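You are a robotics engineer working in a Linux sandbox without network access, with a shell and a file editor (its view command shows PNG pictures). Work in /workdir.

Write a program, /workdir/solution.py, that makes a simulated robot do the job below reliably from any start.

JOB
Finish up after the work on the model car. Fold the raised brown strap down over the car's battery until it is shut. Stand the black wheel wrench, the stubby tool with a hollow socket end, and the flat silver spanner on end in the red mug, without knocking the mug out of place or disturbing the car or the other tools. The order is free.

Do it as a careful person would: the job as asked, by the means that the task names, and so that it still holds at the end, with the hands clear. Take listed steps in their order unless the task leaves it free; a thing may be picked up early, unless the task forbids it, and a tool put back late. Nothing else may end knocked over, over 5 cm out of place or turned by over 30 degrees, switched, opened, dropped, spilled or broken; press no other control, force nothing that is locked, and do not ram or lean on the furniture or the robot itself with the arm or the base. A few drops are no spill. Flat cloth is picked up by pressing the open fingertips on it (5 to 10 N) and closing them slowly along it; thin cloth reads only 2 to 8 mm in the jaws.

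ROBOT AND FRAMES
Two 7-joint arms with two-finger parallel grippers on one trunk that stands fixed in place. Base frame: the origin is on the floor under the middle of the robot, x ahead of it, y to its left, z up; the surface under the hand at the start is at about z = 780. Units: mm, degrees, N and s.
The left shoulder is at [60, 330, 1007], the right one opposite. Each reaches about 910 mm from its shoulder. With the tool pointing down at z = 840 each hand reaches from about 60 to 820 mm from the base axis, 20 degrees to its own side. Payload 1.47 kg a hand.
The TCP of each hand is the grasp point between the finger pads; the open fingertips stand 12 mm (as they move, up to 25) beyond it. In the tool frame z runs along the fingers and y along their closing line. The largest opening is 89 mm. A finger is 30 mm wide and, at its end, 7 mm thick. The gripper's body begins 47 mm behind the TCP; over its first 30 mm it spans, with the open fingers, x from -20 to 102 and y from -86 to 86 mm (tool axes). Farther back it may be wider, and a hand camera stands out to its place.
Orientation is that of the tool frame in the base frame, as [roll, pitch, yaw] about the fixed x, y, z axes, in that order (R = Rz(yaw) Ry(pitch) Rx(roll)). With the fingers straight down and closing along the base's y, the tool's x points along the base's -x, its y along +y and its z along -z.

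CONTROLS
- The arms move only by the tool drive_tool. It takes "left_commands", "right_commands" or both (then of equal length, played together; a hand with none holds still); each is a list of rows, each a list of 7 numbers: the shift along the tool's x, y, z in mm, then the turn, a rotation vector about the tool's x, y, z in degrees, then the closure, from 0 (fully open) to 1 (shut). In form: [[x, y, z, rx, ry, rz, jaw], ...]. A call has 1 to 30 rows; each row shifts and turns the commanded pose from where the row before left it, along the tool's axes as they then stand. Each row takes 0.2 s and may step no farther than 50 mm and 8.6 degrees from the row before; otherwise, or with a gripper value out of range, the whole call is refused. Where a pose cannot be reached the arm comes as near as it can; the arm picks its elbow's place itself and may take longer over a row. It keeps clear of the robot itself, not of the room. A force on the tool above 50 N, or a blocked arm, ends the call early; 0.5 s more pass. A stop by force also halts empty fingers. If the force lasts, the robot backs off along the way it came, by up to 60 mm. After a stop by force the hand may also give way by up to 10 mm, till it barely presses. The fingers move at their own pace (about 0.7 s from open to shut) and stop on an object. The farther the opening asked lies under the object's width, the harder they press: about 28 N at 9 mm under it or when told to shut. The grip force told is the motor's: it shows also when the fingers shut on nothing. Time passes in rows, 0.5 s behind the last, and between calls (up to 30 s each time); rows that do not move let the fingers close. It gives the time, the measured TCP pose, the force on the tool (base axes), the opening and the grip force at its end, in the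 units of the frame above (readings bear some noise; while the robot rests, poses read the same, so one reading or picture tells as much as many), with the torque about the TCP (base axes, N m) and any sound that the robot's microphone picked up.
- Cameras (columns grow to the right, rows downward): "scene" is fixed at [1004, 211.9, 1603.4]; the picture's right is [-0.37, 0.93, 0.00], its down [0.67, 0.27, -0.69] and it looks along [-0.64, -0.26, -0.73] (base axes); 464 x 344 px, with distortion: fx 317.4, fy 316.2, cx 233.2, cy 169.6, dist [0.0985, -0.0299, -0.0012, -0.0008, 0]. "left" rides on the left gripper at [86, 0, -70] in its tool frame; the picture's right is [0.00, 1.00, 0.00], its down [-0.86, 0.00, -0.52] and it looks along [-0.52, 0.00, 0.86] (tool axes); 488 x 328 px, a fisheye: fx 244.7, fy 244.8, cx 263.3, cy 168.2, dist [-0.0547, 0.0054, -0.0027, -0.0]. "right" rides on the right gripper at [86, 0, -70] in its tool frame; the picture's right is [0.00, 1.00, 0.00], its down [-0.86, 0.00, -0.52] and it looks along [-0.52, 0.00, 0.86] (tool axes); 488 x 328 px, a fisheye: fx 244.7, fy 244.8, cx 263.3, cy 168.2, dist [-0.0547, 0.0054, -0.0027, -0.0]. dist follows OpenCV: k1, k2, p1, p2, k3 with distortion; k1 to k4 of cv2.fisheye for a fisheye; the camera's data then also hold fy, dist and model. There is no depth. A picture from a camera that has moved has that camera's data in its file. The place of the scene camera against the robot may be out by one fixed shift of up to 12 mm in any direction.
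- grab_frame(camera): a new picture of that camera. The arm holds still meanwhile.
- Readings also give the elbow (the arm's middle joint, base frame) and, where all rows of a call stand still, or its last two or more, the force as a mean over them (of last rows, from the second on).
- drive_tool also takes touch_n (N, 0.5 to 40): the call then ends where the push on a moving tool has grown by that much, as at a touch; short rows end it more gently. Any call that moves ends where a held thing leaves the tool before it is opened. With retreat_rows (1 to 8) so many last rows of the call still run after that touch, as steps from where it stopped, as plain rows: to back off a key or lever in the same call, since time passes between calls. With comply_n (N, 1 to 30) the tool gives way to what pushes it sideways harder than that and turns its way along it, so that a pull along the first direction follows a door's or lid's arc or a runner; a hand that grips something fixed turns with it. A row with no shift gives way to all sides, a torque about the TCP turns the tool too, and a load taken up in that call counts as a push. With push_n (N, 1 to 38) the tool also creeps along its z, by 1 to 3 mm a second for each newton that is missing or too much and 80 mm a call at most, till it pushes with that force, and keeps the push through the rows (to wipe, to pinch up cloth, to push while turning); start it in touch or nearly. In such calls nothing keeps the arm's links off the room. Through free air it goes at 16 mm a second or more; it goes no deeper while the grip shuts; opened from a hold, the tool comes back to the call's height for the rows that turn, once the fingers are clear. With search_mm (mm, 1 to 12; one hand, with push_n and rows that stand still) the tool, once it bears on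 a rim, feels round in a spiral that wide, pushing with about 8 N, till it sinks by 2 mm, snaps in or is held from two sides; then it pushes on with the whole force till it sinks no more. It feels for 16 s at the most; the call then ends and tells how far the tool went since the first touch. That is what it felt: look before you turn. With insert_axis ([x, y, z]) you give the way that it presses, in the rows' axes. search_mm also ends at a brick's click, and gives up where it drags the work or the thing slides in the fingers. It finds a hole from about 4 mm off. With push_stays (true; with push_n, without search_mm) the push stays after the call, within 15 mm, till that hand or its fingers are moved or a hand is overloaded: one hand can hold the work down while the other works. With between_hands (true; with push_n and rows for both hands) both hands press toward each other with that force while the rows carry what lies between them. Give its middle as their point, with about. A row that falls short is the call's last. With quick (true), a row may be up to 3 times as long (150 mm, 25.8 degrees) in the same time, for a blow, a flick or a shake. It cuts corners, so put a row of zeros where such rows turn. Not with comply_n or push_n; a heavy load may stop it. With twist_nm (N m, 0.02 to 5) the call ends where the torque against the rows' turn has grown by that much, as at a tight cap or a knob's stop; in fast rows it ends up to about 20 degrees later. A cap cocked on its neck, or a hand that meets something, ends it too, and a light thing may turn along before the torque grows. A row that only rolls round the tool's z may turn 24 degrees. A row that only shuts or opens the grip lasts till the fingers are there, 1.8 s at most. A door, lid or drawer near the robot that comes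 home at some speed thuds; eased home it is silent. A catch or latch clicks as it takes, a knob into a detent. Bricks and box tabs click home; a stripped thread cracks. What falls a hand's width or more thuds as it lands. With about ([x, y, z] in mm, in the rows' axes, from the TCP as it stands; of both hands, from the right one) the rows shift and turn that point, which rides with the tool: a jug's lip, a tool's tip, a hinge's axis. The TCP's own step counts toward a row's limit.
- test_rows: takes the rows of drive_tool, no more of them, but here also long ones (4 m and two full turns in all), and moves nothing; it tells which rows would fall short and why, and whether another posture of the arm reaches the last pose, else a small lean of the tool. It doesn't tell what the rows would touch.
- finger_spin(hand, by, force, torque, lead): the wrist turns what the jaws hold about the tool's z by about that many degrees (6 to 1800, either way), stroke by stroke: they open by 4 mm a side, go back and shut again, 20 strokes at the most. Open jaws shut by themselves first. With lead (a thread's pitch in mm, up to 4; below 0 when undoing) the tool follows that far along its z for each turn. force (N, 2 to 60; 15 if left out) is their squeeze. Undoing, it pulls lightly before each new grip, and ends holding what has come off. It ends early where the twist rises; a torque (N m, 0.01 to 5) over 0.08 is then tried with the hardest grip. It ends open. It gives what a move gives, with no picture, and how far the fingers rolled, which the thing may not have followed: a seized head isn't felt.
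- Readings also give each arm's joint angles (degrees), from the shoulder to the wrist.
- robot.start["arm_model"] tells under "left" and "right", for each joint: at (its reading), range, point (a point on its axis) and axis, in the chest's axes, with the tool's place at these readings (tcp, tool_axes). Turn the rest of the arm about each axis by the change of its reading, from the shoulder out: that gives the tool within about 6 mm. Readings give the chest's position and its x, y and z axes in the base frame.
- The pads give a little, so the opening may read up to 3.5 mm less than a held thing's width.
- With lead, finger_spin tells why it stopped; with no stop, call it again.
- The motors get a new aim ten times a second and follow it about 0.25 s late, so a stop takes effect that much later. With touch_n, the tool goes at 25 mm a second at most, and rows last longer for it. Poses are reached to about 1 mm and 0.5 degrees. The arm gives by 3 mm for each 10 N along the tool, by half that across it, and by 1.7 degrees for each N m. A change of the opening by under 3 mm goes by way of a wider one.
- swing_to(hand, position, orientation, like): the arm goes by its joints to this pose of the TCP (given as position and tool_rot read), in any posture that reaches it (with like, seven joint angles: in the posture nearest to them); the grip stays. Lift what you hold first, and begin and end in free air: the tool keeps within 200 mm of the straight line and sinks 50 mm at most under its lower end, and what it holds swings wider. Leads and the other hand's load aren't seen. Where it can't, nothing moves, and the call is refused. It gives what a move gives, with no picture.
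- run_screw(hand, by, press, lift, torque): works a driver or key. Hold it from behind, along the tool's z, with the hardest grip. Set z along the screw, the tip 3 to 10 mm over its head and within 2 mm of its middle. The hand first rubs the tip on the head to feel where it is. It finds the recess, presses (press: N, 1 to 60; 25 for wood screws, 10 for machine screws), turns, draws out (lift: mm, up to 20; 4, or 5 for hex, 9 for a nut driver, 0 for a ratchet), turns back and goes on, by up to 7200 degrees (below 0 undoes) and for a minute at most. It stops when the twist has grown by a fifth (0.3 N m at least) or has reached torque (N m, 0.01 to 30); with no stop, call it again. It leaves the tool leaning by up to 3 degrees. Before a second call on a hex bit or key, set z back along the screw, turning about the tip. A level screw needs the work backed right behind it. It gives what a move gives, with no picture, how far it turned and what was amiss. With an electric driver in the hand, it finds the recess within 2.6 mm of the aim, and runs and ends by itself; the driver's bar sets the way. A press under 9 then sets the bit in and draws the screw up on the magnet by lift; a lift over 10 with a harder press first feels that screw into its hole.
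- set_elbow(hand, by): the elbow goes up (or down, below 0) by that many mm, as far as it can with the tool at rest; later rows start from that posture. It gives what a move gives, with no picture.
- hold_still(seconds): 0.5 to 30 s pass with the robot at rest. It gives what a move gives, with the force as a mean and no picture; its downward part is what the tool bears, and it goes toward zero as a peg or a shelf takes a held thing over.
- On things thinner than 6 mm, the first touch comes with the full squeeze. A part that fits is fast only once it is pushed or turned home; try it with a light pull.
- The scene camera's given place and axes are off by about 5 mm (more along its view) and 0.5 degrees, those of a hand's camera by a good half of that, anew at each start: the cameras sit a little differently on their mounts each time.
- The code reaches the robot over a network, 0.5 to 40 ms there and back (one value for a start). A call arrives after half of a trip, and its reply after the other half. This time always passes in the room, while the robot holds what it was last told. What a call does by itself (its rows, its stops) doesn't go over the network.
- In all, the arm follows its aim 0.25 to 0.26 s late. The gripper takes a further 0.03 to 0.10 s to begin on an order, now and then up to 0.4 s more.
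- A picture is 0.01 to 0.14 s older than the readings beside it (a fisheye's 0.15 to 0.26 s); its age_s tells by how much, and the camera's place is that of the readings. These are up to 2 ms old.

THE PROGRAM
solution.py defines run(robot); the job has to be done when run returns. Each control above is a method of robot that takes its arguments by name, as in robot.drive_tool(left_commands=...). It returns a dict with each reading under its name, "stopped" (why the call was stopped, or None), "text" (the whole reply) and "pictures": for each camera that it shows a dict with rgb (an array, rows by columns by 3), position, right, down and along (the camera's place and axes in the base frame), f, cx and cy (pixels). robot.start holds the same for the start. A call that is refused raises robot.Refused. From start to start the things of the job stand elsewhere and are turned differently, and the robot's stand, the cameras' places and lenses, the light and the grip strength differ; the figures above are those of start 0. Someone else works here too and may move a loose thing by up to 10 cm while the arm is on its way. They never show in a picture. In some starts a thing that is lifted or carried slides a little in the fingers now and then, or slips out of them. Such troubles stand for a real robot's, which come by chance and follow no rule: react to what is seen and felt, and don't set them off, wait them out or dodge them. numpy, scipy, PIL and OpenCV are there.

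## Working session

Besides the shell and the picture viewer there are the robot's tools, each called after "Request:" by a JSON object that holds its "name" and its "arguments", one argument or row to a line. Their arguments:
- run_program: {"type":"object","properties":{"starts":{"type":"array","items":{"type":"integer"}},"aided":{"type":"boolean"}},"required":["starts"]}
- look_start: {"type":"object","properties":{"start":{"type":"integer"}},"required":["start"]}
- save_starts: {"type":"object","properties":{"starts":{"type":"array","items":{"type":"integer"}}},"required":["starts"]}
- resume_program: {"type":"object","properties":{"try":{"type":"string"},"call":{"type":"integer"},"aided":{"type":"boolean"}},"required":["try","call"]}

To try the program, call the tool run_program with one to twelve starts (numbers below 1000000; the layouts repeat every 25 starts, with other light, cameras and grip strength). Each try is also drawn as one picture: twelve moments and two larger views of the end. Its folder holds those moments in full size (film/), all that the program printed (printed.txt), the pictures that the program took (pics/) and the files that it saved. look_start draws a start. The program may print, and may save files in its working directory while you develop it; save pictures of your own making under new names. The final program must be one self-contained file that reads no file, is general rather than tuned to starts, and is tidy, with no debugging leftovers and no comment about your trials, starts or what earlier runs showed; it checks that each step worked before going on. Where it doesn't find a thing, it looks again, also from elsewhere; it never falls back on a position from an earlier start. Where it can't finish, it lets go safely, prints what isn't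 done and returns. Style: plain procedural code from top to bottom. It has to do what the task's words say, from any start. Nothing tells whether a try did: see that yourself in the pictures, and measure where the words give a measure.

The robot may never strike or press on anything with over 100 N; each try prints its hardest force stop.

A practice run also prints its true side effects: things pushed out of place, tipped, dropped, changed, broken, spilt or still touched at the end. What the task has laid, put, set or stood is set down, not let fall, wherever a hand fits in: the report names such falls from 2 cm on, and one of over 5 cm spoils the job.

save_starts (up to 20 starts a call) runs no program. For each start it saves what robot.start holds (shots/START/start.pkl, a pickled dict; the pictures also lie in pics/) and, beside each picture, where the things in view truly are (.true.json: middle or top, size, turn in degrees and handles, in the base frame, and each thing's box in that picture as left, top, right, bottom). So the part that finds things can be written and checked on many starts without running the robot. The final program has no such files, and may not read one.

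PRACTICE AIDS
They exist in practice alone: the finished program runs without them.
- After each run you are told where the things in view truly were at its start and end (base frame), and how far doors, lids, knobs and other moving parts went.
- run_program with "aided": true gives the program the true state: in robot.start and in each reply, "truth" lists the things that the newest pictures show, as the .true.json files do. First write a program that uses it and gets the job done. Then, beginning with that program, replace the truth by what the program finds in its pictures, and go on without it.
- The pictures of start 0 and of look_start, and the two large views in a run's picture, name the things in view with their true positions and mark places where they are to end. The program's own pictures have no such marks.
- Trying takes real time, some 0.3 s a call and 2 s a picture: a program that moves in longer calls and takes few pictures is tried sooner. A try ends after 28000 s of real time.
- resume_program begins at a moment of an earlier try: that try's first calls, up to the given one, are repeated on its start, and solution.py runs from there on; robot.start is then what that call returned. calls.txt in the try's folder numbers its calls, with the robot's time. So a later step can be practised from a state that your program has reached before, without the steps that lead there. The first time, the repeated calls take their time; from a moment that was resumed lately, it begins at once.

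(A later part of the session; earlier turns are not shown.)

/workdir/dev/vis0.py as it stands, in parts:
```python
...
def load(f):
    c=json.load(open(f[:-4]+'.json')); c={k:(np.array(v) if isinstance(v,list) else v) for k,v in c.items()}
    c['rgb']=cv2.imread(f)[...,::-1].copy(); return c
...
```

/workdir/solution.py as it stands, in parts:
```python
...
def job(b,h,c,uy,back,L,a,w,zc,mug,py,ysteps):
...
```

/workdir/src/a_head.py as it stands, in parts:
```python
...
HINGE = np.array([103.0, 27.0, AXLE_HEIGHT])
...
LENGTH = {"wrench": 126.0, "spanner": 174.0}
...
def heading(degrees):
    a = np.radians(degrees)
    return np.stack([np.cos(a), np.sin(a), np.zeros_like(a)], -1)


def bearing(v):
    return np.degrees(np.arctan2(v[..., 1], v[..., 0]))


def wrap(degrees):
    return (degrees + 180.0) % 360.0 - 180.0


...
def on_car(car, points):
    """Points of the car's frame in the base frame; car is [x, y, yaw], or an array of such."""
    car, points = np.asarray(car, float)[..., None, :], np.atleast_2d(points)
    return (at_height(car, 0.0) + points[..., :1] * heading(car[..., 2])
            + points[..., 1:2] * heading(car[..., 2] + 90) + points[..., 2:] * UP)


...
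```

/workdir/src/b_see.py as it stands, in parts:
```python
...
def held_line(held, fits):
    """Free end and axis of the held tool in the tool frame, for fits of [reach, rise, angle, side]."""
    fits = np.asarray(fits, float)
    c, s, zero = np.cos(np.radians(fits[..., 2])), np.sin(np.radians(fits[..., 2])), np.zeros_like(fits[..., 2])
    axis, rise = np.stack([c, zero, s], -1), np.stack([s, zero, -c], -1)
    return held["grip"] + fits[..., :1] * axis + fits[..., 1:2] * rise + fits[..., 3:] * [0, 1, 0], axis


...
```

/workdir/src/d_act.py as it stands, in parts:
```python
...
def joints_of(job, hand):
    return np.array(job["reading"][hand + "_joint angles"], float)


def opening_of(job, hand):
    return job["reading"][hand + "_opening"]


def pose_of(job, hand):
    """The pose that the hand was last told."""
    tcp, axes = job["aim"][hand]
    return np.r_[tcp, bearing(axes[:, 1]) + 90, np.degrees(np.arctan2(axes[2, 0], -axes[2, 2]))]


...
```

```bash
cd /workdir; cat src/d_act.py; cat dev/off.py; cat dev/t5.py
```

```text
# ---------------------------------------------------------------- moving and looking

def measured(job, hand):
    reading = job["reading"]
    return (np.array(reading[hand + "_position"], float),
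            Rotation.from_euler("xyz", reading[hand + "_tool_rot"], degrees=True).as_matrix())


def joints_of(job, hand):
    return np.array(job["reading"][hand + "_joint angles"], float)


def opening_of(job, hand):
    return job["reading"][hand + "_opening"]


def pose_of(job, hand):
    """The pose that the hand was last told."""
    tcp, axes = job["aim"][hand]
    return np.r_[tcp, bearing(axes[:, 1]) + 90, np.degrees(np.arctan2(axes[2, 0], -axes[2, 2]))]


def note_aim(job, hand, poses):
    """Note which of the told poses the hand has come to; gives whether it is at one of them."""
    tcp, axes = measured(job, hand)
    told = tool_axes(poses[:, 3], poses[:, 4])
    turned = np.degrees(Rotation.from_matrix(axes.T @ told).magnitude())
    miss = np.linalg.norm(poses[:, :3] - tcp, axis=1) + 2 * turned
    k = np.argmin(miss)
    job["aim"][hand] = (poses[k, :3], told[k]) if miss[k] < 5 else (tcp, axes)
    return miss[k] < 9


def steps_along(job, hand, way, mm, degrees):
    """The poses, and the rows of drive_tool, that lead the hand through a list of poses."""
    poses = [pose_of(job, hand)]
    way = np.array(way, float)
    way[:, 3] += 360 * np.round((poses[0][3] - way[0, 3]) / 360)
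    for pose in way:
        change = pose - poses[-1]
        count = int(max(np.linalg.norm(change[:3]) / mm, np.linalg.norm(change[3:]) / degrees)) + 1
        poses += list(np.linspace(poses[-1], pose, count + 1)[1:])
    rows, (tcp, axes) = [], job["aim"][hand]
    for pose in poses[1:]:
        ahead = tool_axes(pose[3], pose[4])
        turn = Rotation.from_matrix(axes.T @ ahead).as_rotvec(degrees=True)
        rows.append(np.r_[axes.T @ (pose[:3] - tcp), turn, job["closure"][hand]].tolist())
        tcp, axes = pose[:3], ahead
    return np.array(poses), rows


def can_follow(job, hand, way):
    _, rows = steps_along(job, hand, way, 400, 30)
    return hand + " hand would fall short" not in job["robot"].test_rows(**{hand + "_commands": rows[:30]})


def drive(job, hand, way, mm=35.0, degrees=7.0, touch=None):
    """Move the hand through a list of poses; gives whether a touch of the given force ended the move."""
    poses, rows = steps_along(job, hand, way, mm, degrees)
    options = {"touch_n": touch} if touch else {}
    for first in range(0, len(rows), 30):
        job["reading"] = job["robot"].drive_tool(**{hand + "_commands": rows[first:first + 30]}, **options)
        job["heard"] += str(job["reading"].get("heard", ""))
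        stopped, part = job["reading"]["stopped"], poses[first:first + 31]
        arrived = note_aim(job, hand, between([part], 12)[0] if stopped else part[-1:])
        if job["held"][hand] and opening_of(job, hand) < 3:
            raise Setback(f"the {job['held'][hand]['name']} slipped out of the fingers")
        if stopped and touch and "as much as was asked" in stopped:
            return True
        if stopped or not arrived:
            raise Setback(stopped or f"the {hand} arm fell short of its way")
    return False


def set_fingers(job, hand, opening):
    job["closure"][hand] = 1 - opening / FULL_OPENING
    job["reading"] = job["robot"].drive_tool(**{hand + "_commands": [[0] * 6 + [job["closure"][hand]]]})


def swing(job, hand, pose, joints=None):
    """Bring an empty hand up to a safe height and over to a pose, the other hand out of its way."""
    other = HANDS[hand == "left"]
    if pose is not PARK[hand] and np.linalg.norm(pose_of(job, other)[:3] - PARK[other][:3]) > 20:
        swing(job, other, PARK[other])
    now = pose_of(job, hand)
    if now[2] < TRAVEL_HEIGHT - 15:
        drive(job, hand, [raised(now, TRAVEL_HEIGHT - now[2])])
    if joints is None:
        joints = rate_ways(job, hand, [[pose, pose]], hand_boxes(FULL_OPENING), obstacles(job, hand))[1][0]
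    orientation = Rotation.from_matrix(tool_axes(pose[3], pose[4])).as_euler("xyz", degrees=True)
    try:
        job["reading"] = job["robot"].swing_to(hand=hand, position=pose[:3].tolist(), orientation=orientation.tolist(),
                                               like=joints.tolist())
    except job["robot"].Refused as refusal:
        raise Setback(f"the {hand} arm cannot swing there: {refusal}")
    job["last hand"] = hand
    if not note_aim(job, hand, pose[None]):
        raise Setback(f"the {hand} arm did not arrive: {job['reading']['stopped']}")


def look(job, hand):
    picture = job["robot"].grab_frame(camera=hand)["pictures"][hand]
    return make_view(picture, *measured(job, hand), opening_of(job, hand), job["cast"][hand])


def look_over(job, place, height, yaws=(150, 210, 100, 260, 0)):
    """A picture of a place on the bench, from the hand that gets there best."""
    ways = [[pose_with(CAMERA, at_height(place, BENCH + height) + 0.1 * height * heading(yaw), yaw, 12.0)] * 2
            for yaw in yaws]
    choices = []
    for hand in HANDS:
        if not job["held"][hand]:
            merits, joints = rate_ways(job, hand, ways, hand_boxes(FULL_OPENING), mug_and_car(job), (0,))
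            turn = np.abs(joints - joints_of(job, hand)).max(1)
            choices += [(m - t / 300, hand, way[0], q) for m, t, way, q in zip(merits, turn, ways, joints)]
    worth, hand, pose, joints = max(choices, key=lambda choice: choice[0])
    if worth < -50:
        raise Setback("no hand can look at that place")
    swing(job, hand, pose, joints)
    return look(job, hand)


def mug_and_car(job):
    scene = job["scene"]
    return np.vstack([[[0, 0, 0, 1]]] + ([car_spheres(scene["car"], True)] if scene["car"] is not None else []))


def lookouts(job, near):
    """Pictures for a search: from over where the thing was last, then along the whole bench."""
    places = [] if near is None else [near[:2]]
    places += sorted([(400, -260), (400, 260), (330, 0), (480, -520), (480, 520), (560, 0), (250, -520), (250, 520)],
                     key=lambda place: 0 if near is None else np.hypot(*(near[:2] - place)))
    for place in places:
        try:
            yield place, look_over(job, place, 420.0)
        except Setback as setback:
            print("Skipped a look:", setback)


# ---------------------------------------------------------------- keeping track of things

def note_mug(job, view, area):
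    """Look for the mug in an area of a picture; gives how far it has moved, or None if it is not seen."""
    scene = job["scene"]
    place, rating = find_mug(view, area)
    if rating < SEEN["mug"]:
        return None
    moved = np.inf if scene["mug"] is None else np.linalg.norm(place - scene["mug"])
    if moved > 15:
        scene["handle free"] = np.zeros(len(HANDLE_WAYS), bool)
    scene["mug"] = place
    scene["handle free"] |= handle_free(view, place)
    return moved


def note_standing(job, views, name):
    """Note how a tool stands in the mug; gives whether it is seen there."""
    scene = job["scene"]
    ends, rating = fit_standing(views, name, scene["mug"])
    if rating >= SEEN_STANDING[name]:
        scene["standing"][name] = ends - at_height(scene["mug"], 0.0)
    return rating >= SEEN_STANDING[name]


def note_tool(job, view, name, area):
    """Look for a lying tool in an area of a picture; gives how far it has moved, or None if it is not seen."""
    scene = job["scene"]
    place, rating = find_tool(view, name, area, scene["car"])
    if rating < SEEN[name]:
        return None
    before, scene["lying"][name] = scene["lying"].get(name), place
    return np.inf if before is None else np.linalg.norm(lying_ends(name, place) - lying_ends(name, before), axis=1).max()


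def note_held(job, hand, view):
    """Measure the tool in the hand anew; gives how far its free end has shifted."""
    held = job["held"][hand]
    fit, rating = fit_held(view, held, np.arange(-9.0, 10.0, 3.0))
    if rating < held["rating"] - 0.12:
        fit, rating = max((fit, rating), fit_held(view, held, np.arange(-21.0, 61.0, 3.0)), key=lambda item: item[1])
    if rating < SEEN_HELD[held["name"]]:
        raise Setback(f"the {held['name']} is not seen in the fingers")
    shift = np.linalg.norm(held_line(held, fit)[0] - held_line(held, held["fit"])[0])
    held.update(fit=fit, rating=rating)
    return shift


def survey(job, views):
    """First places of the car, the mug and the tools, from the pictures of the start."""
    scene = job["scene"]
    car, rating = find_car(views)
    scene["car"] = car if rating >= SEEN["car"] else None
    place, rating = max((find_mug(view, BENCH_AREA) for view in views), key=lambda item: item[1])
    if rating >= SEEN["mug"]:
        scene["mug"] = place
        scene["handle free"] = np.any([handle_free(view, place) for view in views], 0)
    for name in LENGTH:
        place, rating = max((find_tool(view, name, BENCH_AREA, scene["car"]) for view in views), key=lambda item: item[1])
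        if rating >= SEEN[name]:
            scene["lying"][name] = place


def search_mug(job):
    for place, view in lookouts(job, job["scene"]["mug"]):
        if note_mug(job, view, area_round(place, 300)) is not None:
            return view
    raise Setback("the mug was not found")


def search_tool(job, name, near):
    """Look for a tool on the bench; on the way, keep the mug's place up to date."""
    job["scene"]["lying"].pop(name, None)
    for place, view in lookouts(job, near):
        note_mug(job, view, area_round(place, 250))
        if note_tool(job, view, name, area_round(place, 300)) is not None:
            return True
    return False


# ---------------------------------------------------------------- the strap

def inspect_strap(job):
    """Look at the strap from two sides and refine the car's place; gives the strap's angle."""
    scene, views = job["scene"], []
    if scene["car"] is None:
        car, rating = find_car([look_over(job, (520, y), 430.0, (165, 195)) for y in (-150, 200)])
        if rating < SEEN["car"]:
            raise Setback("the car was not found")
        scene["car"] = car
    car = scene["car"]
    ways = []
    for back, height, pitch in ((160, 280, -8.0), (200, 260, -18.0), (250, 240, -28.0), (300, 240, -32.0)):
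        cameras = on_car(car, HINGE + [[-back - 60, 60, height], [-back, -20, height], [-back, 140, height]])
        ways.append([pose_with(CAMERA, camera, car[2] + 180, pitch) for camera in cameras])
    choices = []
    for hand in HANDS:
        merits, joints = rate_ways(job, hand, ways, hand_boxes(FULL_OPENING), car_spheres(car, True), (-25, 0, 25))
        choices += [(merits[k] - 0.3 * k - 0.5 * (hand != job["last hand"]), hand, ways[k], joints[k])
                    for k in np.flatnonzero(merits > 0)]
    if not choices:
        raise Setback("no hand can look at the strap")
    _, hand, way, joints = max(choices, key=lambda choice: choice[0])
    set_fingers(job, hand, FULL_OPENING)
    swing(job, hand, way[0], joints)
    for pose in way[1:]:
        drive(job, hand, [pose])
        views.append(look(job, hand))
    drive(job, hand, way[:1])
    car, rating = fit_car(views + job["first views"], car)
    car, angle, strap_rating = fit_strap(views, car)
    if rating < SEEN["car"] or strap_rating < SEEN["strap"]:
        scene["car"] = None
        raise Setback("the strap is not seen where the car should have it")
    scene["car"] = car
    return angle


def fold_strap(job, angle, force):
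    """Lay the strap down with the shut fingertips and press it home; gives whether it was felt to shut."""
    for plan in plan_strap(job, angle)[:4]:
        hand, way = plan["hand"], plan["way"]
        swing(job, hand, way[0], plan["joints"])
        if can_follow(job, hand, way[1:]):
            break
    else:
        raise Setback("no arm can follow the strap")
    set_fingers(job, hand, 0.0)
    job["heard"] = ""
    drive(job, hand, way[1:2])
    blocked = drive(job, hand, way[2:-1], mm=5.0, touch=6.0)
    pressed = not blocked and drive(job, hand, [raised(way[-1], -9)], mm=1.0, touch=force)
    now = pose_of(job, hand)
    drive(job, hand, [raised(now, 40), np.r_[now[:2] + way[0, :2] - way[1, :2], way[0, 2:]]])
    if blocked:
        raise Setback("the fingers met something on the strap's way down")
    return "click" in job["heard"] or (pressed and now[2] < way[-1, 2] + 2)


def shut_strap(job):
    felt_shut, force = False, 8.0
    for _ in range(5):
        try:
            angle = inspect_strap(job)
            if felt_shut and angle < 8:
                return True
            felt_shut, force = fold_strap(job, angle, force), min(force + 3, 14.0)
        except Setback as setback:
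            print("Strap:", setback)
    return False


# ---------------------------------------------------------------- taking a tool

def choose_grip(job, name, clutter):
    for plan in plan_grips(job, name, clutter):
        if plan_stand(job, plan["hand"], plan["held"]):
            return plan
    raise Setback(f"no way to grip the {name} is free")


def approach_tool(job, name):
    """Bring a hand over the tool, leaning along it, until what it sees from there agrees with its plan."""
    scene = job["scene"]
    if name not in scene["lying"] and not search_tool(job, name, job["last seen"].get(name)):
        raise Setback(f"the {name} was not found")
    plan = choose_grip(job, name, np.zeros((0, 4)))
    for _ in range(5):
        hand, place = plan["hand"], scene["lying"][name]
        job["last seen"][name] = place
        set_fingers(job, hand, FULL_OPENING)
        swing(job, hand, raised(grip_pose(plan["held"], place), LOOK_LIFT), plan["joints"])
        view = look(job, hand)
        moved = note_tool(job, view, name, area_round(place, 140))
        if moved is None:
            del scene["lying"][name]
            raise Setback(f"the {name} is no longer where it was")
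        note_mug(job, view, area_round(scene["mug"], 120))
        pose = grip_pose(plan["held"], scene["lying"][name])
        plan["merit"], better = -100, choose_grip(job, name, find_clutter(view, name, scene["lying"][name]))
        same = better["hand"] == hand and better["held"]["end"] == plan["held"]["end"]
        plan = better
        if same and moved < 30:
            pose = grip_pose(plan["held"], scene["lying"][name])
            if can_follow(job, hand, [raised(pose, 60), pose, raised(pose, 150)]):
                return plan
            job["setbacks"].append((name, hand, plan["held"]["end"]))
            plan = choose_grip(job, name, find_clutter(view, name, scene["lying"][name]))
    raise Setback(f"no arm gets at the {name}")


def take_tool(job, name):
    """Grip the lying tool near one end and lift it; gives the hand that holds it."""
    scene, plan = job["scene"], approach_tool(job, name)
    hand, held = plan["hand"], plan["held"]
    set_fingers(job, hand, plan["opening"])
    for height, touch in ((70, None), (32, 4.0)):
        if drive(job, hand, [raised(grip_pose(held, scene["lying"][name]), height)], touch=touch):
            raise Setback(f"the hand met something over the {name}")
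        moved = note_tool(job, look(job, hand), name, area_round(scene["lying"][name], 110))
        if moved is None or moved > 12:
            raise Setback(f"the {name} has moved")
    pose = grip_pose(held, scene["lying"][name])
    if drive(job, hand, [raised(pose, 5)], mm=4.0, touch=3.0):
        raise Setback(f"the fingers met something beside the {name}")
    if not drive(job, hand, [raised(pose, -10)], mm=0.8, touch=3.0):
        raise Setback("the fingertips did not find the bench")
    drive(job, hand, [raised(pose_of(job, hand), TIP_LIFT + fingertip(GRIP_WIDTH[name]) - fingertip(plan["opening"]))])
    set_fingers(job, hand, 0.0)
    fit, rating = fit_held(look(job, hand), held, [0.0])
    if (abs(opening_of(job, hand) - GRIP_WIDTH[name]) > 5 or rating < SEEN_HELD[name]
            or abs(fit[0] - held["fit"][0]) > (6 if name == "wrench" else 10)):
        set_fingers(job, hand, plan["opening"])
        raise Setback(f"the {name} does not sit in the fingers as it should")
    held.update(fit=fit, rating=rating, taken_at=pose_of(job, hand))
    job["held"][hand] = held
    del scene["lying"][name]
    drive(job, hand, [raised(held["taken_at"], 30)], mm=10.0)
    drive(job, hand, [raised(held["taken_at"], 150)], mm=25.0)
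    return hand


# ---------------------------------------------------------------- standing a tool in the mug

def carry(job, hand, goal):
    for way in plan_carry(job, hand, job["held"][hand], goal):
        if can_follow(job, hand, way):
            drive(job, hand, way, mm=30.0, degrees=8.0)
            return True
    return False


def bring_to_mug(job, hand):
    """Carry the tool to where the camera sees into the mug, until the plan suits what it sees; gives the yaw."""
    scene, held = job["scene"], job["held"][hand]
    yaws = [yaw for yaw, _ in plan_stand(job, hand, held)]
    for _ in range(5):
        yaw = next((yaw for yaw in yaws[:6] if carry(job, hand, mug_look_pose(scene, held, yaw))), None)
        if yaw is None:
            raise Setback(f"there is no way to stand the {held['name']} in the mug as it is held")
        view = look(job, hand)
        note_held(job, hand, view)
        moved = note_mug(job, view, area_round(scene["mug"], 150))
        if moved is None:
            drive(job, hand, [raised(pose_of(job, hand), 70) + [0, 0, 0, 0, 25]])
            if note_mug(job, look(job, hand), area_round(scene["mug"], 250)) is None:
                raise Setback("the mug is no longer where it was")
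        elif moved < 25:
            for other in list(scene["standing"]):
                note_standing(job, [view], other)
        merits = dict(plan_stand(job, hand, held))
        yaws = list(merits)
        if moved is not None and moved < 25 and yaw in merits and merits[yaw] > merits[yaws[0]] - 1.0:
            return yaw
    raise Setback("the mug does not stay in one place")


def lower_into_mug(job, hand, yaw):
    """Lower the tool until its foot bears on the mug's floor; gives whether it is seen to stand within the mug."""
    scene, held = job["scene"], job["held"][hand]
    spot, lean, _ = best_spot(scene, held, yaw)

    def pose_at(height, leaning=0.0):
        return upright_pose(held, at_height(scene["mug"] + spot, height), yaw, leaning)

    def all_in_place():
        view = look(job, hand)
        shift, (place, rating) = note_held(job, hand, view), fit_mug(view, scene["mug"])
        if rating < SEEN["mug"] or np.linalg.norm(place - scene["mug"]) > 10:
            return False
        scene["mug"] = place
        return shift < 25

    if not can_follow(job, hand, [pose_at(entry_height(scene)), pose_at(MUG_FLOOR, lean)]):
        return False
    drive(job, hand, [pose_at(entry_height(scene) + 10)])
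    note_held(job, hand, look(job, hand))
    drive(job, hand, [pose_at(entry_height(scene))])
    if drive(job, hand, [pose_at(MUG_RIM + 5)], mm=4.0, touch=3.0) or not all_in_place():
        return False
    spot, lean, worth = best_spot(scene, held, yaw)
    if worth < -50 or drive(job, hand, [pose_at(MUG_RIM + 5), pose_at(MUG_FLOOR + 35)], mm=4.0, touch=3.0):
        return False
    if not all_in_place():
        return False
    way = [pose_at(MUG_FLOOR + 35 - 27 * share, lean * share) for share in (0.0, 0.33, 0.67, 1.0)]
    touched = drive(job, hand, way, mm=3.0, degrees=1.5, touch=3.0)
    touched = touched or drive(job, hand, [pose_at(MUG_FLOOR - 12, lean)], mm=0.8, touch=2.5)
    if not touched or not all_in_place():
        return False
    tcp, axes = measured(job, hand)
    foot = tcp + axes @ held_line(held, held["fit"])[0]
    return foot[2] < MUG_FLOOR + 12 and np.linalg.norm(foot[:2] - scene["mug"]) < MUG_INSIDE


def lift_tool(job, hand):
    """Raise the held tool straight up until it is clear of the mug."""
    tcp, axes = job["aim"][hand]
    held = job["held"][hand]
    rise = entry_height(job["scene"]) + 10 - (tcp + axes @ held_line(held, held["fit"])[0])[2]
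    if rise > 0:
        drive(job, hand, [raised(pose_of(job, hand), rise)], mm=12.0)


def let_go(job, hand):
    job["held"][hand] = None
    set_fingers(job, hand, RELEASE_OPENING)
    clear = backed_off(pose_of(job, hand))
    drive(job, hand, [clear], mm=8.0)
    drive(job, hand, [raised(clear, max(TRAVEL_HEIGHT - clear[2], 0))])


def lay_back(job, hand):
    """Lay the held tool down where it was taken."""
    held = job["held"][hand]
    pose = np.r_[held["taken_at"][:4], held["fit"][2]]
    lift_tool(job, hand)
    if not carry(job, hand, raised(pose, 150)):
        raise Setback(f"there is no way to lay the {held['name']} back")
    drive(job, hand, [raised(pose, 45)])
    drive(job, hand, [raised(pose, -8)], mm=2.0, touch=3.0)
    job["held"][hand] = None
    set_fingers(job, hand, RELEASE_OPENING)


def recover(job):
    """After a setback: lay down what is still held, and bring the hands up."""
    for hand in HANDS:
        try:
            if job["held"][hand] and opening_of(job, hand) >= 3:
                lay_back(job, hand)
        except Setback as setback:
            print("Laying back:", setback)
        if job["held"][hand] and opening_of(job, hand) < 3:
            job["last seen"][job["held"][hand]["name"]] = pose_of(job, hand)
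            job["held"][hand] = None
        try:
            now = pose_of(job, hand)
            if now[2] < TRAVEL_HEIGHT - 15:
                drive(job, hand, [raised(now, 40)], mm=10.0)
                drive(job, hand, [raised(now, max(TRAVEL_HEIGHT - now[2], 40))])
        except Setback as setback:
            print("Raising the hand:", setback)


def stands_in_mug(job, name):
    """Look into the mug from above for a tool."""
    view = search_mug(job)
    job["scene"]["standing"].pop(name, None)
    return note_standing(job, [view], name)


def choose_far_side(job):
    """The side of the mug that the spanner's hand is least likely to come from: there the wrench goes."""
    scene = job["scene"]
    hand = HANDS[int(scene["lying"].get("spanner", [0, 1])[1] < -100)]
    merits = np.maximum(stand_merits(job, hand, nominal_hold("spanner", -1, TILTS[0])), 0)
    merits = sum(np.roll(merits, shift) for shift in range(-2, 3))
    scene["far side"] = -heading(STAND_YAWS[np.argmax(merits)])[:2]


def stand_tool(job, name):
    for attempt in range(8):
        try:
            if job["scene"]["mug"] is None:
                search_mug(job)
            if attempt and name not in job["scene"]["lying"] and stands_in_mug(job, name):
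                return True
            choose_far_side(job)
            hand = take_tool(job, name)
            for _ in range(4):
                if lower_into_mug(job, hand, bring_to_mug(job, hand)):
                    break
                print(f"The {name} did not go into the mug as planned; looking again.")
                lift_tool(job, hand)
            else:
                raise Setback(f"the {name} does not go into the mug")
            let_go(job, hand)
            if stands_in_mug(job, name):
                return True
            raise Setback(f"the {name} is not seen standing in the mug")
        except Setback as setback:
            print(f"{name.capitalize()}:", setback)
            recover(job)
    return False


# ---------------------------------------------------------------- the job

def run(robot):
    job = {"robot": robot, "reading": robot.start, "models": {hand: arm_model(robot.start, hand) for hand in HANDS},
           "closure": dict.fromkeys(HANDS, 0.0), "held": dict.fromkeys(HANDS), "heard": "", "last hand": "right",
           "last seen": {}, "setbacks": [],
           "scene": {"car": None, "mug": None, "handle free": None, "far side": None, "lying": {}, "standing": {}}}
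    job["aim"] = {hand: measured(job, hand) for hand in HANDS}
    views = [make_view(robot.start["pictures"][hand], *measured(job, hand), opening_of(job, hand)) for hand in HANDS]
    job["cast"] = {hand: view["cast"] for hand, view in zip(HANDS, views)}
    job["first views"] = views
    survey(job, views)

    done = {"shutting the strap": shut_strap(job)}
    for name in ("wrench", "spanner"):
        done[f"standing the {name} in the mug"] = stand_tool(job, name)

    for hand in HANDS:
        swing(job, hand, PARK[hand])
    missing = [step for step, worked in done.items() if not worked]
    print("Not done: " + "; ".join(missing) + "." if missing else "The strap is shut and both tools stand in the mug.")
import pickle,json,numpy as np,cv2,time,glob,os
from scipy.spatial.transform import Rotation
G={}
for f in sorted(glob.glob('/workdir/src/[a-z]_*.py')): exec(compile(open(f).read(),f,'exec'),G)
globals().update(G)
np.set_printoptions(precision=1,suppress=True,linewidth=170)
def start_views(s):
    d=pickle.load(open(f'/workdir/shots/{s}/start.pkl','rb')); th={}
    for c in('scene','left','right'):
        for t in json.load(open(f'/workdir/shots/{s}/pics/000_{c}.true.json'))['things']: th[t['name']]=t
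    V={h:make_view(d['pictures'][h],np.array(d[h+'_position']),Rotation.from_euler('xyz',d[h+'_tool_rot'],degrees=True).as_matrix(),d[h+'_opening']) for h in HANDS}
    for h in HANDS: V[h]['rgb']=d['pictures'][h]['rgb']
    return d,V,th
def mug_axis(t): return np.array(t['centre'][:2])-18.6*heading(t['yaw'])[:2]
from off import *
import sys
for s in range(int(sys.argv[1]),25,2):
    d,V,th=start_views(s); t0=time.time()
    job={'reading':d,'models':{h:arm_model(d,h) for h in HANDS},'held':dict.fromkeys(HANDS),'last hand':'right','setbacks':[],
      'scene':{"car": None, "mug": None, "handle free": None, "far side": None, "lying": {}, "standing": {}}}
    survey(job,list(V.values())); sc=job['scene']; t1=time.time()
    o=f'{s:2d} '
    for n,tn in(('wrench','wheel wrench'),('spanner','spanner')):
        o+=f'{n[0]} '+(f"{np.linalg.norm(sc['lying'][n][:2]-th[tn]['centre'][:2]):.0f},{wrap(sc['lying'][n][2]-th[tn]['yaw']):.0f} " if n in sc['lying'] else 'NONE ')
    hw=HANDLE_WAYS[~sc['handle free']]
    o+=f"m {np.linalg.norm(sc['mug']-mug_axis(th['mug'])):.0f} h{len(hw)}:{np.abs(wrap(hw-th['mug']['yaw'])).min() if len(hw) else 999:.0f} "
    r=dict(d); job['reading']=r
    for h in HANDS:
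        q=postures(job['models'][h],PARK[h][None],np.zeros(1))[0]; r[h+'_joint angles']=q; r[h+'_position']=PARK[h][:3]; r[h+'_tool_rot']=Rotation.from_matrix(tool_axes(*PARK[h][3:])).as_euler('xyz',degrees=True)
    pl=plan_strap(job,60.); o+=f"| strap {len(pl)} "+(f"{pl[0]['hand'][0]} {pl[0]['way'][0][3]:.0f} {pl[0]['way'][0][4]:.0f} {pl[0]['merit']:.1f}" if pl else '')
    choose_far_side(job)
    for n in LENGTH:
        pl=plan_grips(job,n,np.zeros((0,4))); o+=f' | {n[0]} {len(pl)} {len({(p["hand"],p["held"]["end"]) for p in pl})}'
        if pl:
            p=pl[0]; st=plan_stand(job,p['hand'],p['held']); o+=f" {p['hand'][0]}{p['held']['end']:+d} {p['held']['fit'][2]:.0f} {p['merit']:.1f} st {len(st)}"
            if st:
                sp=best_spot(sc,p['held'],st[0][0]); o+=f' {st[0][0]:.0f} {st[0][1]:.1f} {sp[0]}'
                sc['standing'][n]=np.array([[*sp[0],789],[*sp[0],913.]]); del sc['lying'][n]
    print(o,'%.0fs %.0fs'%(t1-t0,time.time()-t1),flush=True)
```

View /workdir/start0/pics/000_scene.png

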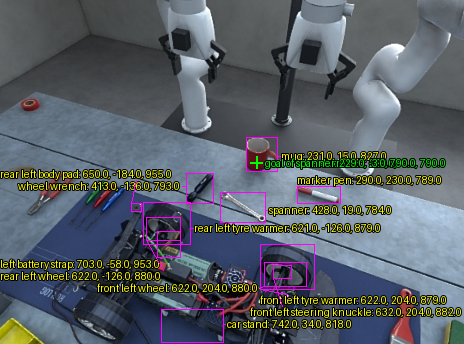

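```bash
cd /workdir; ls dev runs runs/005_start0 view | head -80; python3 - <<'E'
import json
for s in range(25):
    th={}
    for c in('scene','left','right'):
        for t in json.load(open(f'shots/{s}/pics/000_{c}.true.json'))['things']: th[t['name']]=t
    print(s,' '.join(f"{n[:5]}({th[n]['centre'][0]:.0f},{th[n]['centre'][1]:.0f},{th[n]['yaw']:.0f})" for n in ('wheel wrench','spanner','mug','marker pen') if n in th))
print(list(th))
E
```

```text
dev:
__pycache__
base.py
kin.py
mont.py
off.py
summ.py
t1.py
t2.py
t3.py
t4.py
t5.py
vis0.py

runs:
002_start1
004_start0
005_start0

runs/005_start0:
calls.txt
film
film.png
pics
printed.txt
solution.py

view:
a.png
left_a.png
left_b.png
r0.png
right_a.png
right_b.png
s0.png
scene_a.png
scene_b.png
0 wheel(413,-136,171) spann(428,19,-107) mug(231,15,82) marke(290,230,-90)
1 wheel(383,-315,-97) spann(361,25,84) mug(247,-137,-36)
2 wheel(250,-278,-40) spann(407,224,-133) mug(344,-26,77)
3 wheel(375,-397,-53) spann(514,236,104) mug(393,-106,-115) marke(340,180,-90)
4 wheel(385,-281,-90) spann(453,336,114) mug(324,-102,-59) marke(340,280,-90)
5 wheel(328,-95,90) spann(376,344,-61) mug(384,41,-1) marke(340,180,-90)
6 wheel(282,-90,-108) spann(460,435,-93) mug(420,-205,19) marke(340,230,-90)
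7 wheel(270,-265,-167) spann(476,128,115) mug(305,27,-70) marke(340,280,-90)
8 wheel(472,-302,16) spann(443,369,65) mug(370,-138,-168) marke(340,230,-90)
9 wheel(232,-11,84) spann(403,218,-158) mug(417,81,-180) marke(290,280,-90)
10 wheel(400,-303,-141) spann(469,323,-27) mug(360,-134,67) marke(340,180,-90)
11 wheel(434,-400,-56) spann(432,218,-120) mug(333,73,-179) marke(290,230,-90)
12 wheel(441,-235,-136) spann(426,207,-79) mug(280,-179,-70) marke(340,180,-90)
13 wheel(209,-206,-94) spann(348,331,-103) mug(321,-120,-162) marke(290,280,-90)
14 wheel(296,-223,30) spann(404,266,-99) mug(324,-9,-162) marke(340,180,-90)
15 wheel(416,-225,-130) spann(323,104,-161) mug(493,9,97) marke(340,230,-90)
16 wheel(430,-115,57) spann(324,49,95) mug(319,-175,-106) marke(290,230,-90)
17 wheel(521,-409,92) spann(367,111,172) mug(475,-175,-153) marke(390,230,-90)
18 wheel(384,-361,-47) spann(520,161,-95) mug(308,-158,116) marke(340,180,-90)
19 wheel(358,-176,140) spann(445,433,60) mug(467,-67,175) marke(340,280,-90)
20 wheel(358,-293,109) spann(358,177,-81) mug(251,-71,-12) marke(290,230,-90)
21 wheel(430,-324,116) spann(512,438,-127) mug(464,-64,55) marke(390,280,-90)
22 wheel(342,-245,-39) spann(369,347,85) mug(297,-49,-126) marke(290,230,-90)
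23 wheel(221,-130,26) spann(451,296,80) mug(267,86,59) marke(290,280,-90)
24 wheel(300,-306,152) spann(411,64,46) mug(242,-1,117) marke(290,230,-90)
['wheel wrench', 'mug', 'car stand', 'spanner', 'left battery strap', 'front left wheel nut', 'marker pen', 'front left wheel', 'front left tyre warmer', 'front left steering knuckle', 'rear left body pad', 'rear left wheel nut', 'motor fan rotor', 'rear left wheel', 'front left body pad', 'rear left tyre warmer']
```

```bash
cd /workdir; cat > dev/z_debug.py <<'E'


# ======== development logging
import pickle as _pk, time as _tm, traceback as _tb
np.set_printoptions(precision=1, suppress=True, linewidth=170)
_D = {"truth": {}, "n": 0, "t": 0.0, "calls": 0, "log": []}
_TN = {"wrench": "wheel wrench", "spanner": "spanner"}


class _Spy:
    def __init__(self, robot):
        self._r = robot
        self.start, self.Refused = robot.start, robot.Refused
        self._take(robot.start)

    def _take(self, r):
        for t in r.get("truth") or []:
            _D["truth"][t["name"]] = dict(t, seen_at=_D["calls"])
        _D["t"] = r.get("time", _D["t"])

    def __getattr__(self, name):
        f = getattr(self._r, name)

        def g(**k):
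            r = f(**k)
            _D["calls"] += 1
            self._take(r)
            if name == "grab_frame":
                _D["n"] += 1
                _D["rgb"] = r["pictures"][k["camera"]]["rgb"]
            if r.get("stopped") and "as much as" not in r["stopped"]:
                _P("   STOP", name, r["stopped"][:200])
            if r.get("heard"):
                _P("   HEARD", r["heard"])
            return r
        return g


def _P(*a):
    print(f"[{_D['calls']:3d} {_D['t']:5.0f}s]", *a, flush=True)


def _true_mug():
    t = _D["truth"].get("mug")
    return None if t is None else np.array(t["centre"][:2]) - 18.6 * heading(t["yaw"])[:2]


def _wrap(name, after):
    f = globals()[name]

    def g(*a, **k):
        t0 = _tm.process_time()
        r = f(*a, **k)
        after(r, _tm.process_time() - t0, *a, **k)
        return r
    globals()[name] = g


def _after_look(view, dt, job, hand, *a, **k):
    view["n"] = _D["n"]
    small = {k: v for k, v in view.items() if k != "planes"}
    _pk.dump({"view": small, "rgb": _D["rgb"], "opening": opening_of(job, hand), "hand": hand, "truth": _D["truth"], "calls": _D["calls"],
              "held": job["held"][hand], "scene": job["scene"]}, open(f"v{_D['n']:03d}.pkl", "wb"))


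def _after_tool(r, dt, view, name, *a, **k):
    t = _D["truth"].get(_TN[name])
    e = "" if t is None else f"err {r[0][:2] - t['centre'][:2]} {wrap(r[0][2] - t['yaw']):.1f}"
    _P(f"  v{view.get('n', 0)} find {name} {r[0]} r={r[1]:.2f} {e} {dt:.1f}s")


def _after_mug(r, dt, view, *a, **k):
    t = _true_mug()
    _P(f"  v{view.get('n', 0)} mug {r[0]} r={r[1]:.2f}", "" if t is None else f"err {r[0] - t}", f"{dt:.1f}s")


def _true_axis(t):
    return np.array(t["centre"])


def _after_held(r, dt, view, held, *a, **k):
    t = _D["truth"].get(_TN[held["name"]])
    tip, axis = held_line(held, r[0])
    c = view["tcp"] + view["tool_axes"] @ (tip - axis * LENGTH[held["name"]] / 2)
    e = "" if t is None else f"err(tool) {view['tool_axes'].T @ (c - t['centre'])} tilt {t.get('tilt')} age {_D['calls'] - t['seen_at']}"
    _P(f"  v{view.get('n', 0)} held {held['name']} {r[0]} r={r[1]:.2f} {e} {dt:.1f}s")


def _after_standing(r, dt, views, name, mug, *a, **k):
    t = _D["truth"].get(_TN[name])
    d = r[0][1] - r[0][0]
    e = "" if t is None else f"err {r[0].mean(0) - t['centre']} tilt {t.get('tilt')}"
    _P(f"  v{views[0].get('n', 0)} standing {name} foot {r[0][0][:2] - mug} lean {np.degrees(np.arccos(d[2] / np.linalg.norm(d))):.0f} to {bearing(d):.0f} r={r[1]:.2f} {e} {dt:.1f}s")


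def _after_strap(r, dt, *a, **k):
    t = _D["truth"].get("left battery strap")
    e = "" if t is None else f"err {on_car(r[0], HINGE)[0] - t['pivot']} now {t.get('now')}"
    _P(f"  strap car {r[0]} angle {r[1]:.1f} r={r[2]:.2f} {e} {dt:.1f}s")


def _after_drive(r, dt, job, hand, way, mm=0, degrees=0, touch=None, **k):
    _P(f"drive {hand} -> {pose_of(job, hand)} told {np.array(way[-1])}" if r else f"drive {hand} -> {pose_of(job, hand)}", "TOUCH" if r else "",
       f"F {job['reading'][hand + '_wrist_force']} op {opening_of(job, hand)}")


_wrap("look", _after_look)
_wrap("find_tool", _after_tool)
_wrap("find_mug", _after_mug)
_wrap("fit_held", _after_held)
_wrap("fit_standing", _after_standing)
_wrap("fit_strap", _after_strap)
_wrap("drive", _after_drive)
_wrap("swing", lambda r, dt, job, hand, *a, **k: _P(f"swing {hand} -> {pose_of(job, hand)} q {joints_of(job, hand)}"))
_wrap("set_fingers", lambda r, dt, job, hand, o: _P(f"fingers {hand} {o} -> {opening_of(job, hand)}"))
_wrap("choose_grip", lambda p, dt, *a, **k: _P(f"  grip {p['hand']} end {p['held']['end']} fit {p['held']['fit']} open {p['opening']} merit {p['merit']:.1f} {dt:.1f}s"))
_wrap("plan_stand", lambda p, dt, *a, **k: _P("  stand", [(int(y), round(float(m), 1)) for y, m in p[:5]], f"{dt:.1f}s"))
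_run = run


def run(robot):
    try:
        _run(_Spy(robot))
    except Exception:
        print(_tb.format_exc())
E
cat > build.sh <<'E'
#!/bin/bash
cd /workdir
if [ "$1" = final ]; then cat src/a_head.py src/b_see.py src/c_plan.py src/d_act.py > solution.py
else cat src/a_head.py src/b_see.py src/c_plan.py src/d_act.py dev/z_debug.py > solution.py; fi
python3 -m py_compile solution.py && wc -l solution.py
E
chmod +x build.sh; cp solution.py dev/explore_tools.py; ./build.sh
```

```text
1538 solution.py
```

Request:
{"name": "run_program", "arguments": {
  "starts": [0],
  "aided": true
}}

```text
start 0: the program ran to its end; ended at 976 s after 600 calls; force stops 0; side effects: none; picture: runs/006_start0/film.png
truly, at the start (base frame, mm): wheel wrench middle [413.0, -136.0, 793.0], turned 171.0 degrees; mug middle [231.0, 15.0, 827.0], turned 82.0 degrees; car stand middle [742.0, 34.0, 818.0], turned -90.0 degrees; spanner middle [428.0, 19.0, 784.0], turned -107.0 degrees; left battery strap middle [703.0, -58.0, 953.0], turned to 60.0 degrees (shut 0.0, open 100.0); rear left body pad middle [650.0, -184.0, 955.0], turned to -0.0 degrees (shut -12.0, open 12.0); rear left wheel middle [622.0, -126.0, 880.0], turned -90.0 degrees; rear left tyre warmer middle [621.0, -126.0, 879.0], turned -90.0 degrees; front left wheel middle [622.0, 204.0, 880.0], turned -90.0 degrees; front left tyre warmer middle [622.0, 204.0, 879.0], turned -90.0 degrees; front left steering knuckle middle [632.0, 204.0, 882.0], turned to 0.0 degrees (shut -18.0, open 18.0); marker pen middle [290.0, 230.0, 789.0], turned -90.0 degrees
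truly, at the end (base frame, mm): wheel wrench middle [330.0, -130.0, 793.0], turned 170.0 degrees; mug middle [231.0, 15.0, 827.0], turned 82.0 degrees; car stand middle [742.0, 34.0, 818.0], turned -90.0 degrees; spanner middle [427.0, 19.0, 784.0], turned -107.0 degrees; left battery strap middle [704.0, -15.0, 881.0], turned to -0.0 degrees (shut 0.0, open 100.0)
truly, parts that move: left battery strap turns from 0 (shut) to 100 (open) degrees: 60 at the start, -0 to 60 on the way, -0 at the end; rear left body pad turns from -12 (shut) to 12 (open) degrees: -0 at the start, -0 to -0 on the way, -0 at the end; front left steering knuckle turns from -18 (shut) to 18 (open) degrees: 0 at the start, 0 to 0 on the way, 0 at the end; motor fan rotor turns from 0 (shut) to 360 (open) degrees: 0 at the start, 0 to 0 on the way, -0 at the end; right battery strap turns from 0 (shut) to 100 (open) degrees: -0 at the start, -0 to -0 on the way, -0 at the end; rear right body pad turns from -12 (shut) to 12 (open) degrees: -0 at the start, -0 to -0 on the way, -0 at the end; middle body pad turns from -4 (shut) to 44 (open) degrees: -0 at the start, -0 to -0 on the way, -0 at the end; rear left wheel hub turns from 0 (shut) to 360 (open) degrees: 0 at the start, 0 to 0 on the way, 0 at the end
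nned; looking again.
[577   934s] drive left -> [ 229.1   -3.6 1045.8   15.   -45.5]  F [-0.1, 0.2, -0.5] op 15.5
[577   934s]   stand [(15, 10.1), (0, 10.1), (195, 10.0), (30, 9.9), (345, 9.9)] 1.4s
[579   940s] drive left -> [ 185.5   34.2 1059.2   15.    -8. ]  F [0.5, 0.2, -1.1] op 15.5
[580   940s]   v153 held spanner [129.   -0.5  44.5  -0.7] r=0.46 err(tool) [-0.2 -1.2 -0.1] tilt 52 age 0 0.9s
[580   940s]   v153 mug [225.   -2.5] r=0.37 err [-3.4  0.9] 0.1s
[580   940s]   stand [(15, 10.1), (0, 10.1), (195, 10.0), (30, 9.9), (345, 9.9)] 2.5s
[582   945s] drive left -> [ 228.1   -4.5 1042.8   15.   -45.5]  F [0.8, 0.8, -0.1] op 15.5
[583   945s]   v154 held spanner [127.5  -0.5  43.   -0.5] r=0.52 err(tool) [-0.7 -2.1 -2.5] tilt 90 age 0 0.6s
[584   946s] drive left -> [ 228.2   -4.3 1030.6   15.   -47. ]  F [-0.1, 0.5, -1.1] op 15.5
[585   948s] drive left -> [ 228.2   -4.3 1013.6   15.   -47. ]  F [0.3, -0.6, -0.8] op 15.5
[586   948s]   v155 held spanner [127.    0.   43.   -1.1] r=0.55 err(tool) [-0.7 -1.6 -3.1] tilt 91 age 0 0.7s
The spanner did not go into the mug as planned; looking again.
[587   950s] drive left -> [ 228.2   -4.3 1040.1   15.   -47. ]  F [0.0, -0.5, -0.6] op 15.5
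Spanner: the spanner does not go into the mug
[589   955s] drive left -> [411.1 -26.7 959.8  72.4  43. ]  F [1.0, 0.2, 0.1] op 15.5
[590   956s] drive left -> [411.1 -26.7 854.8  72.4  43. ]  F [-0.3, 0.6, -0.4] op 15.5
[591   962s] drive left -> [411.1 -26.7 809.1  72.4  43. ] told [411.1 -26.7 801.8  72.4  43. ] TOUCH F [0.7, 0.7, -1.2] op 15.5
[592   963s] fingers left 40.0 -> 39.9
[593   965s] drive left -> [411.1 -26.7 849.1  72.4  43. ]  F [-0.1, 0.6, 1.7] op 39.9
[594   966s] drive left -> [ 411.1  -26.7 1050.    72.4   43. ]  F [0.4, 0.2, -0.5] op 39.9
[595   968s] swing left -> [ 197.4   -2.5 1113.6    0.    12. ] q [ 67.8 -25.7   5.4 118.9  -9.1  83.2  73.3]
[596   968s]   v156 mug [222.5  -4.2] r=0.23 err [-5.9 -0.8] 0.2s
[597   970s] swing left -> [ 302.4    0.  1113.6    0.    12. ] q [ 53.3 -18.5   5.  113.6  -8.8  78.6  59.5]
[598   970s]   v157 mug [226.   -1.2] r=0.35 err [-2.4  2.2] 0.3s
[598   970s]   v157 standing spanner foot [ -3. -30.] lean 20 to 17 r=0.42 err [-176.5  -42.    86.1] tilt 1 1.7s
[599   975s] swing left -> [ 300.  490. 1180.  150.    0.] q [-34.1 -31.5   0.2 110.2   0.2 101.3 116. ]
[600   976s] swing right -> [ 300. -490. 1180.  210.    0.] q [-34.9 -31.5   0.7 110.4   0.5 101.1 115.7]
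Not done: standing the wrench in the mug.
```

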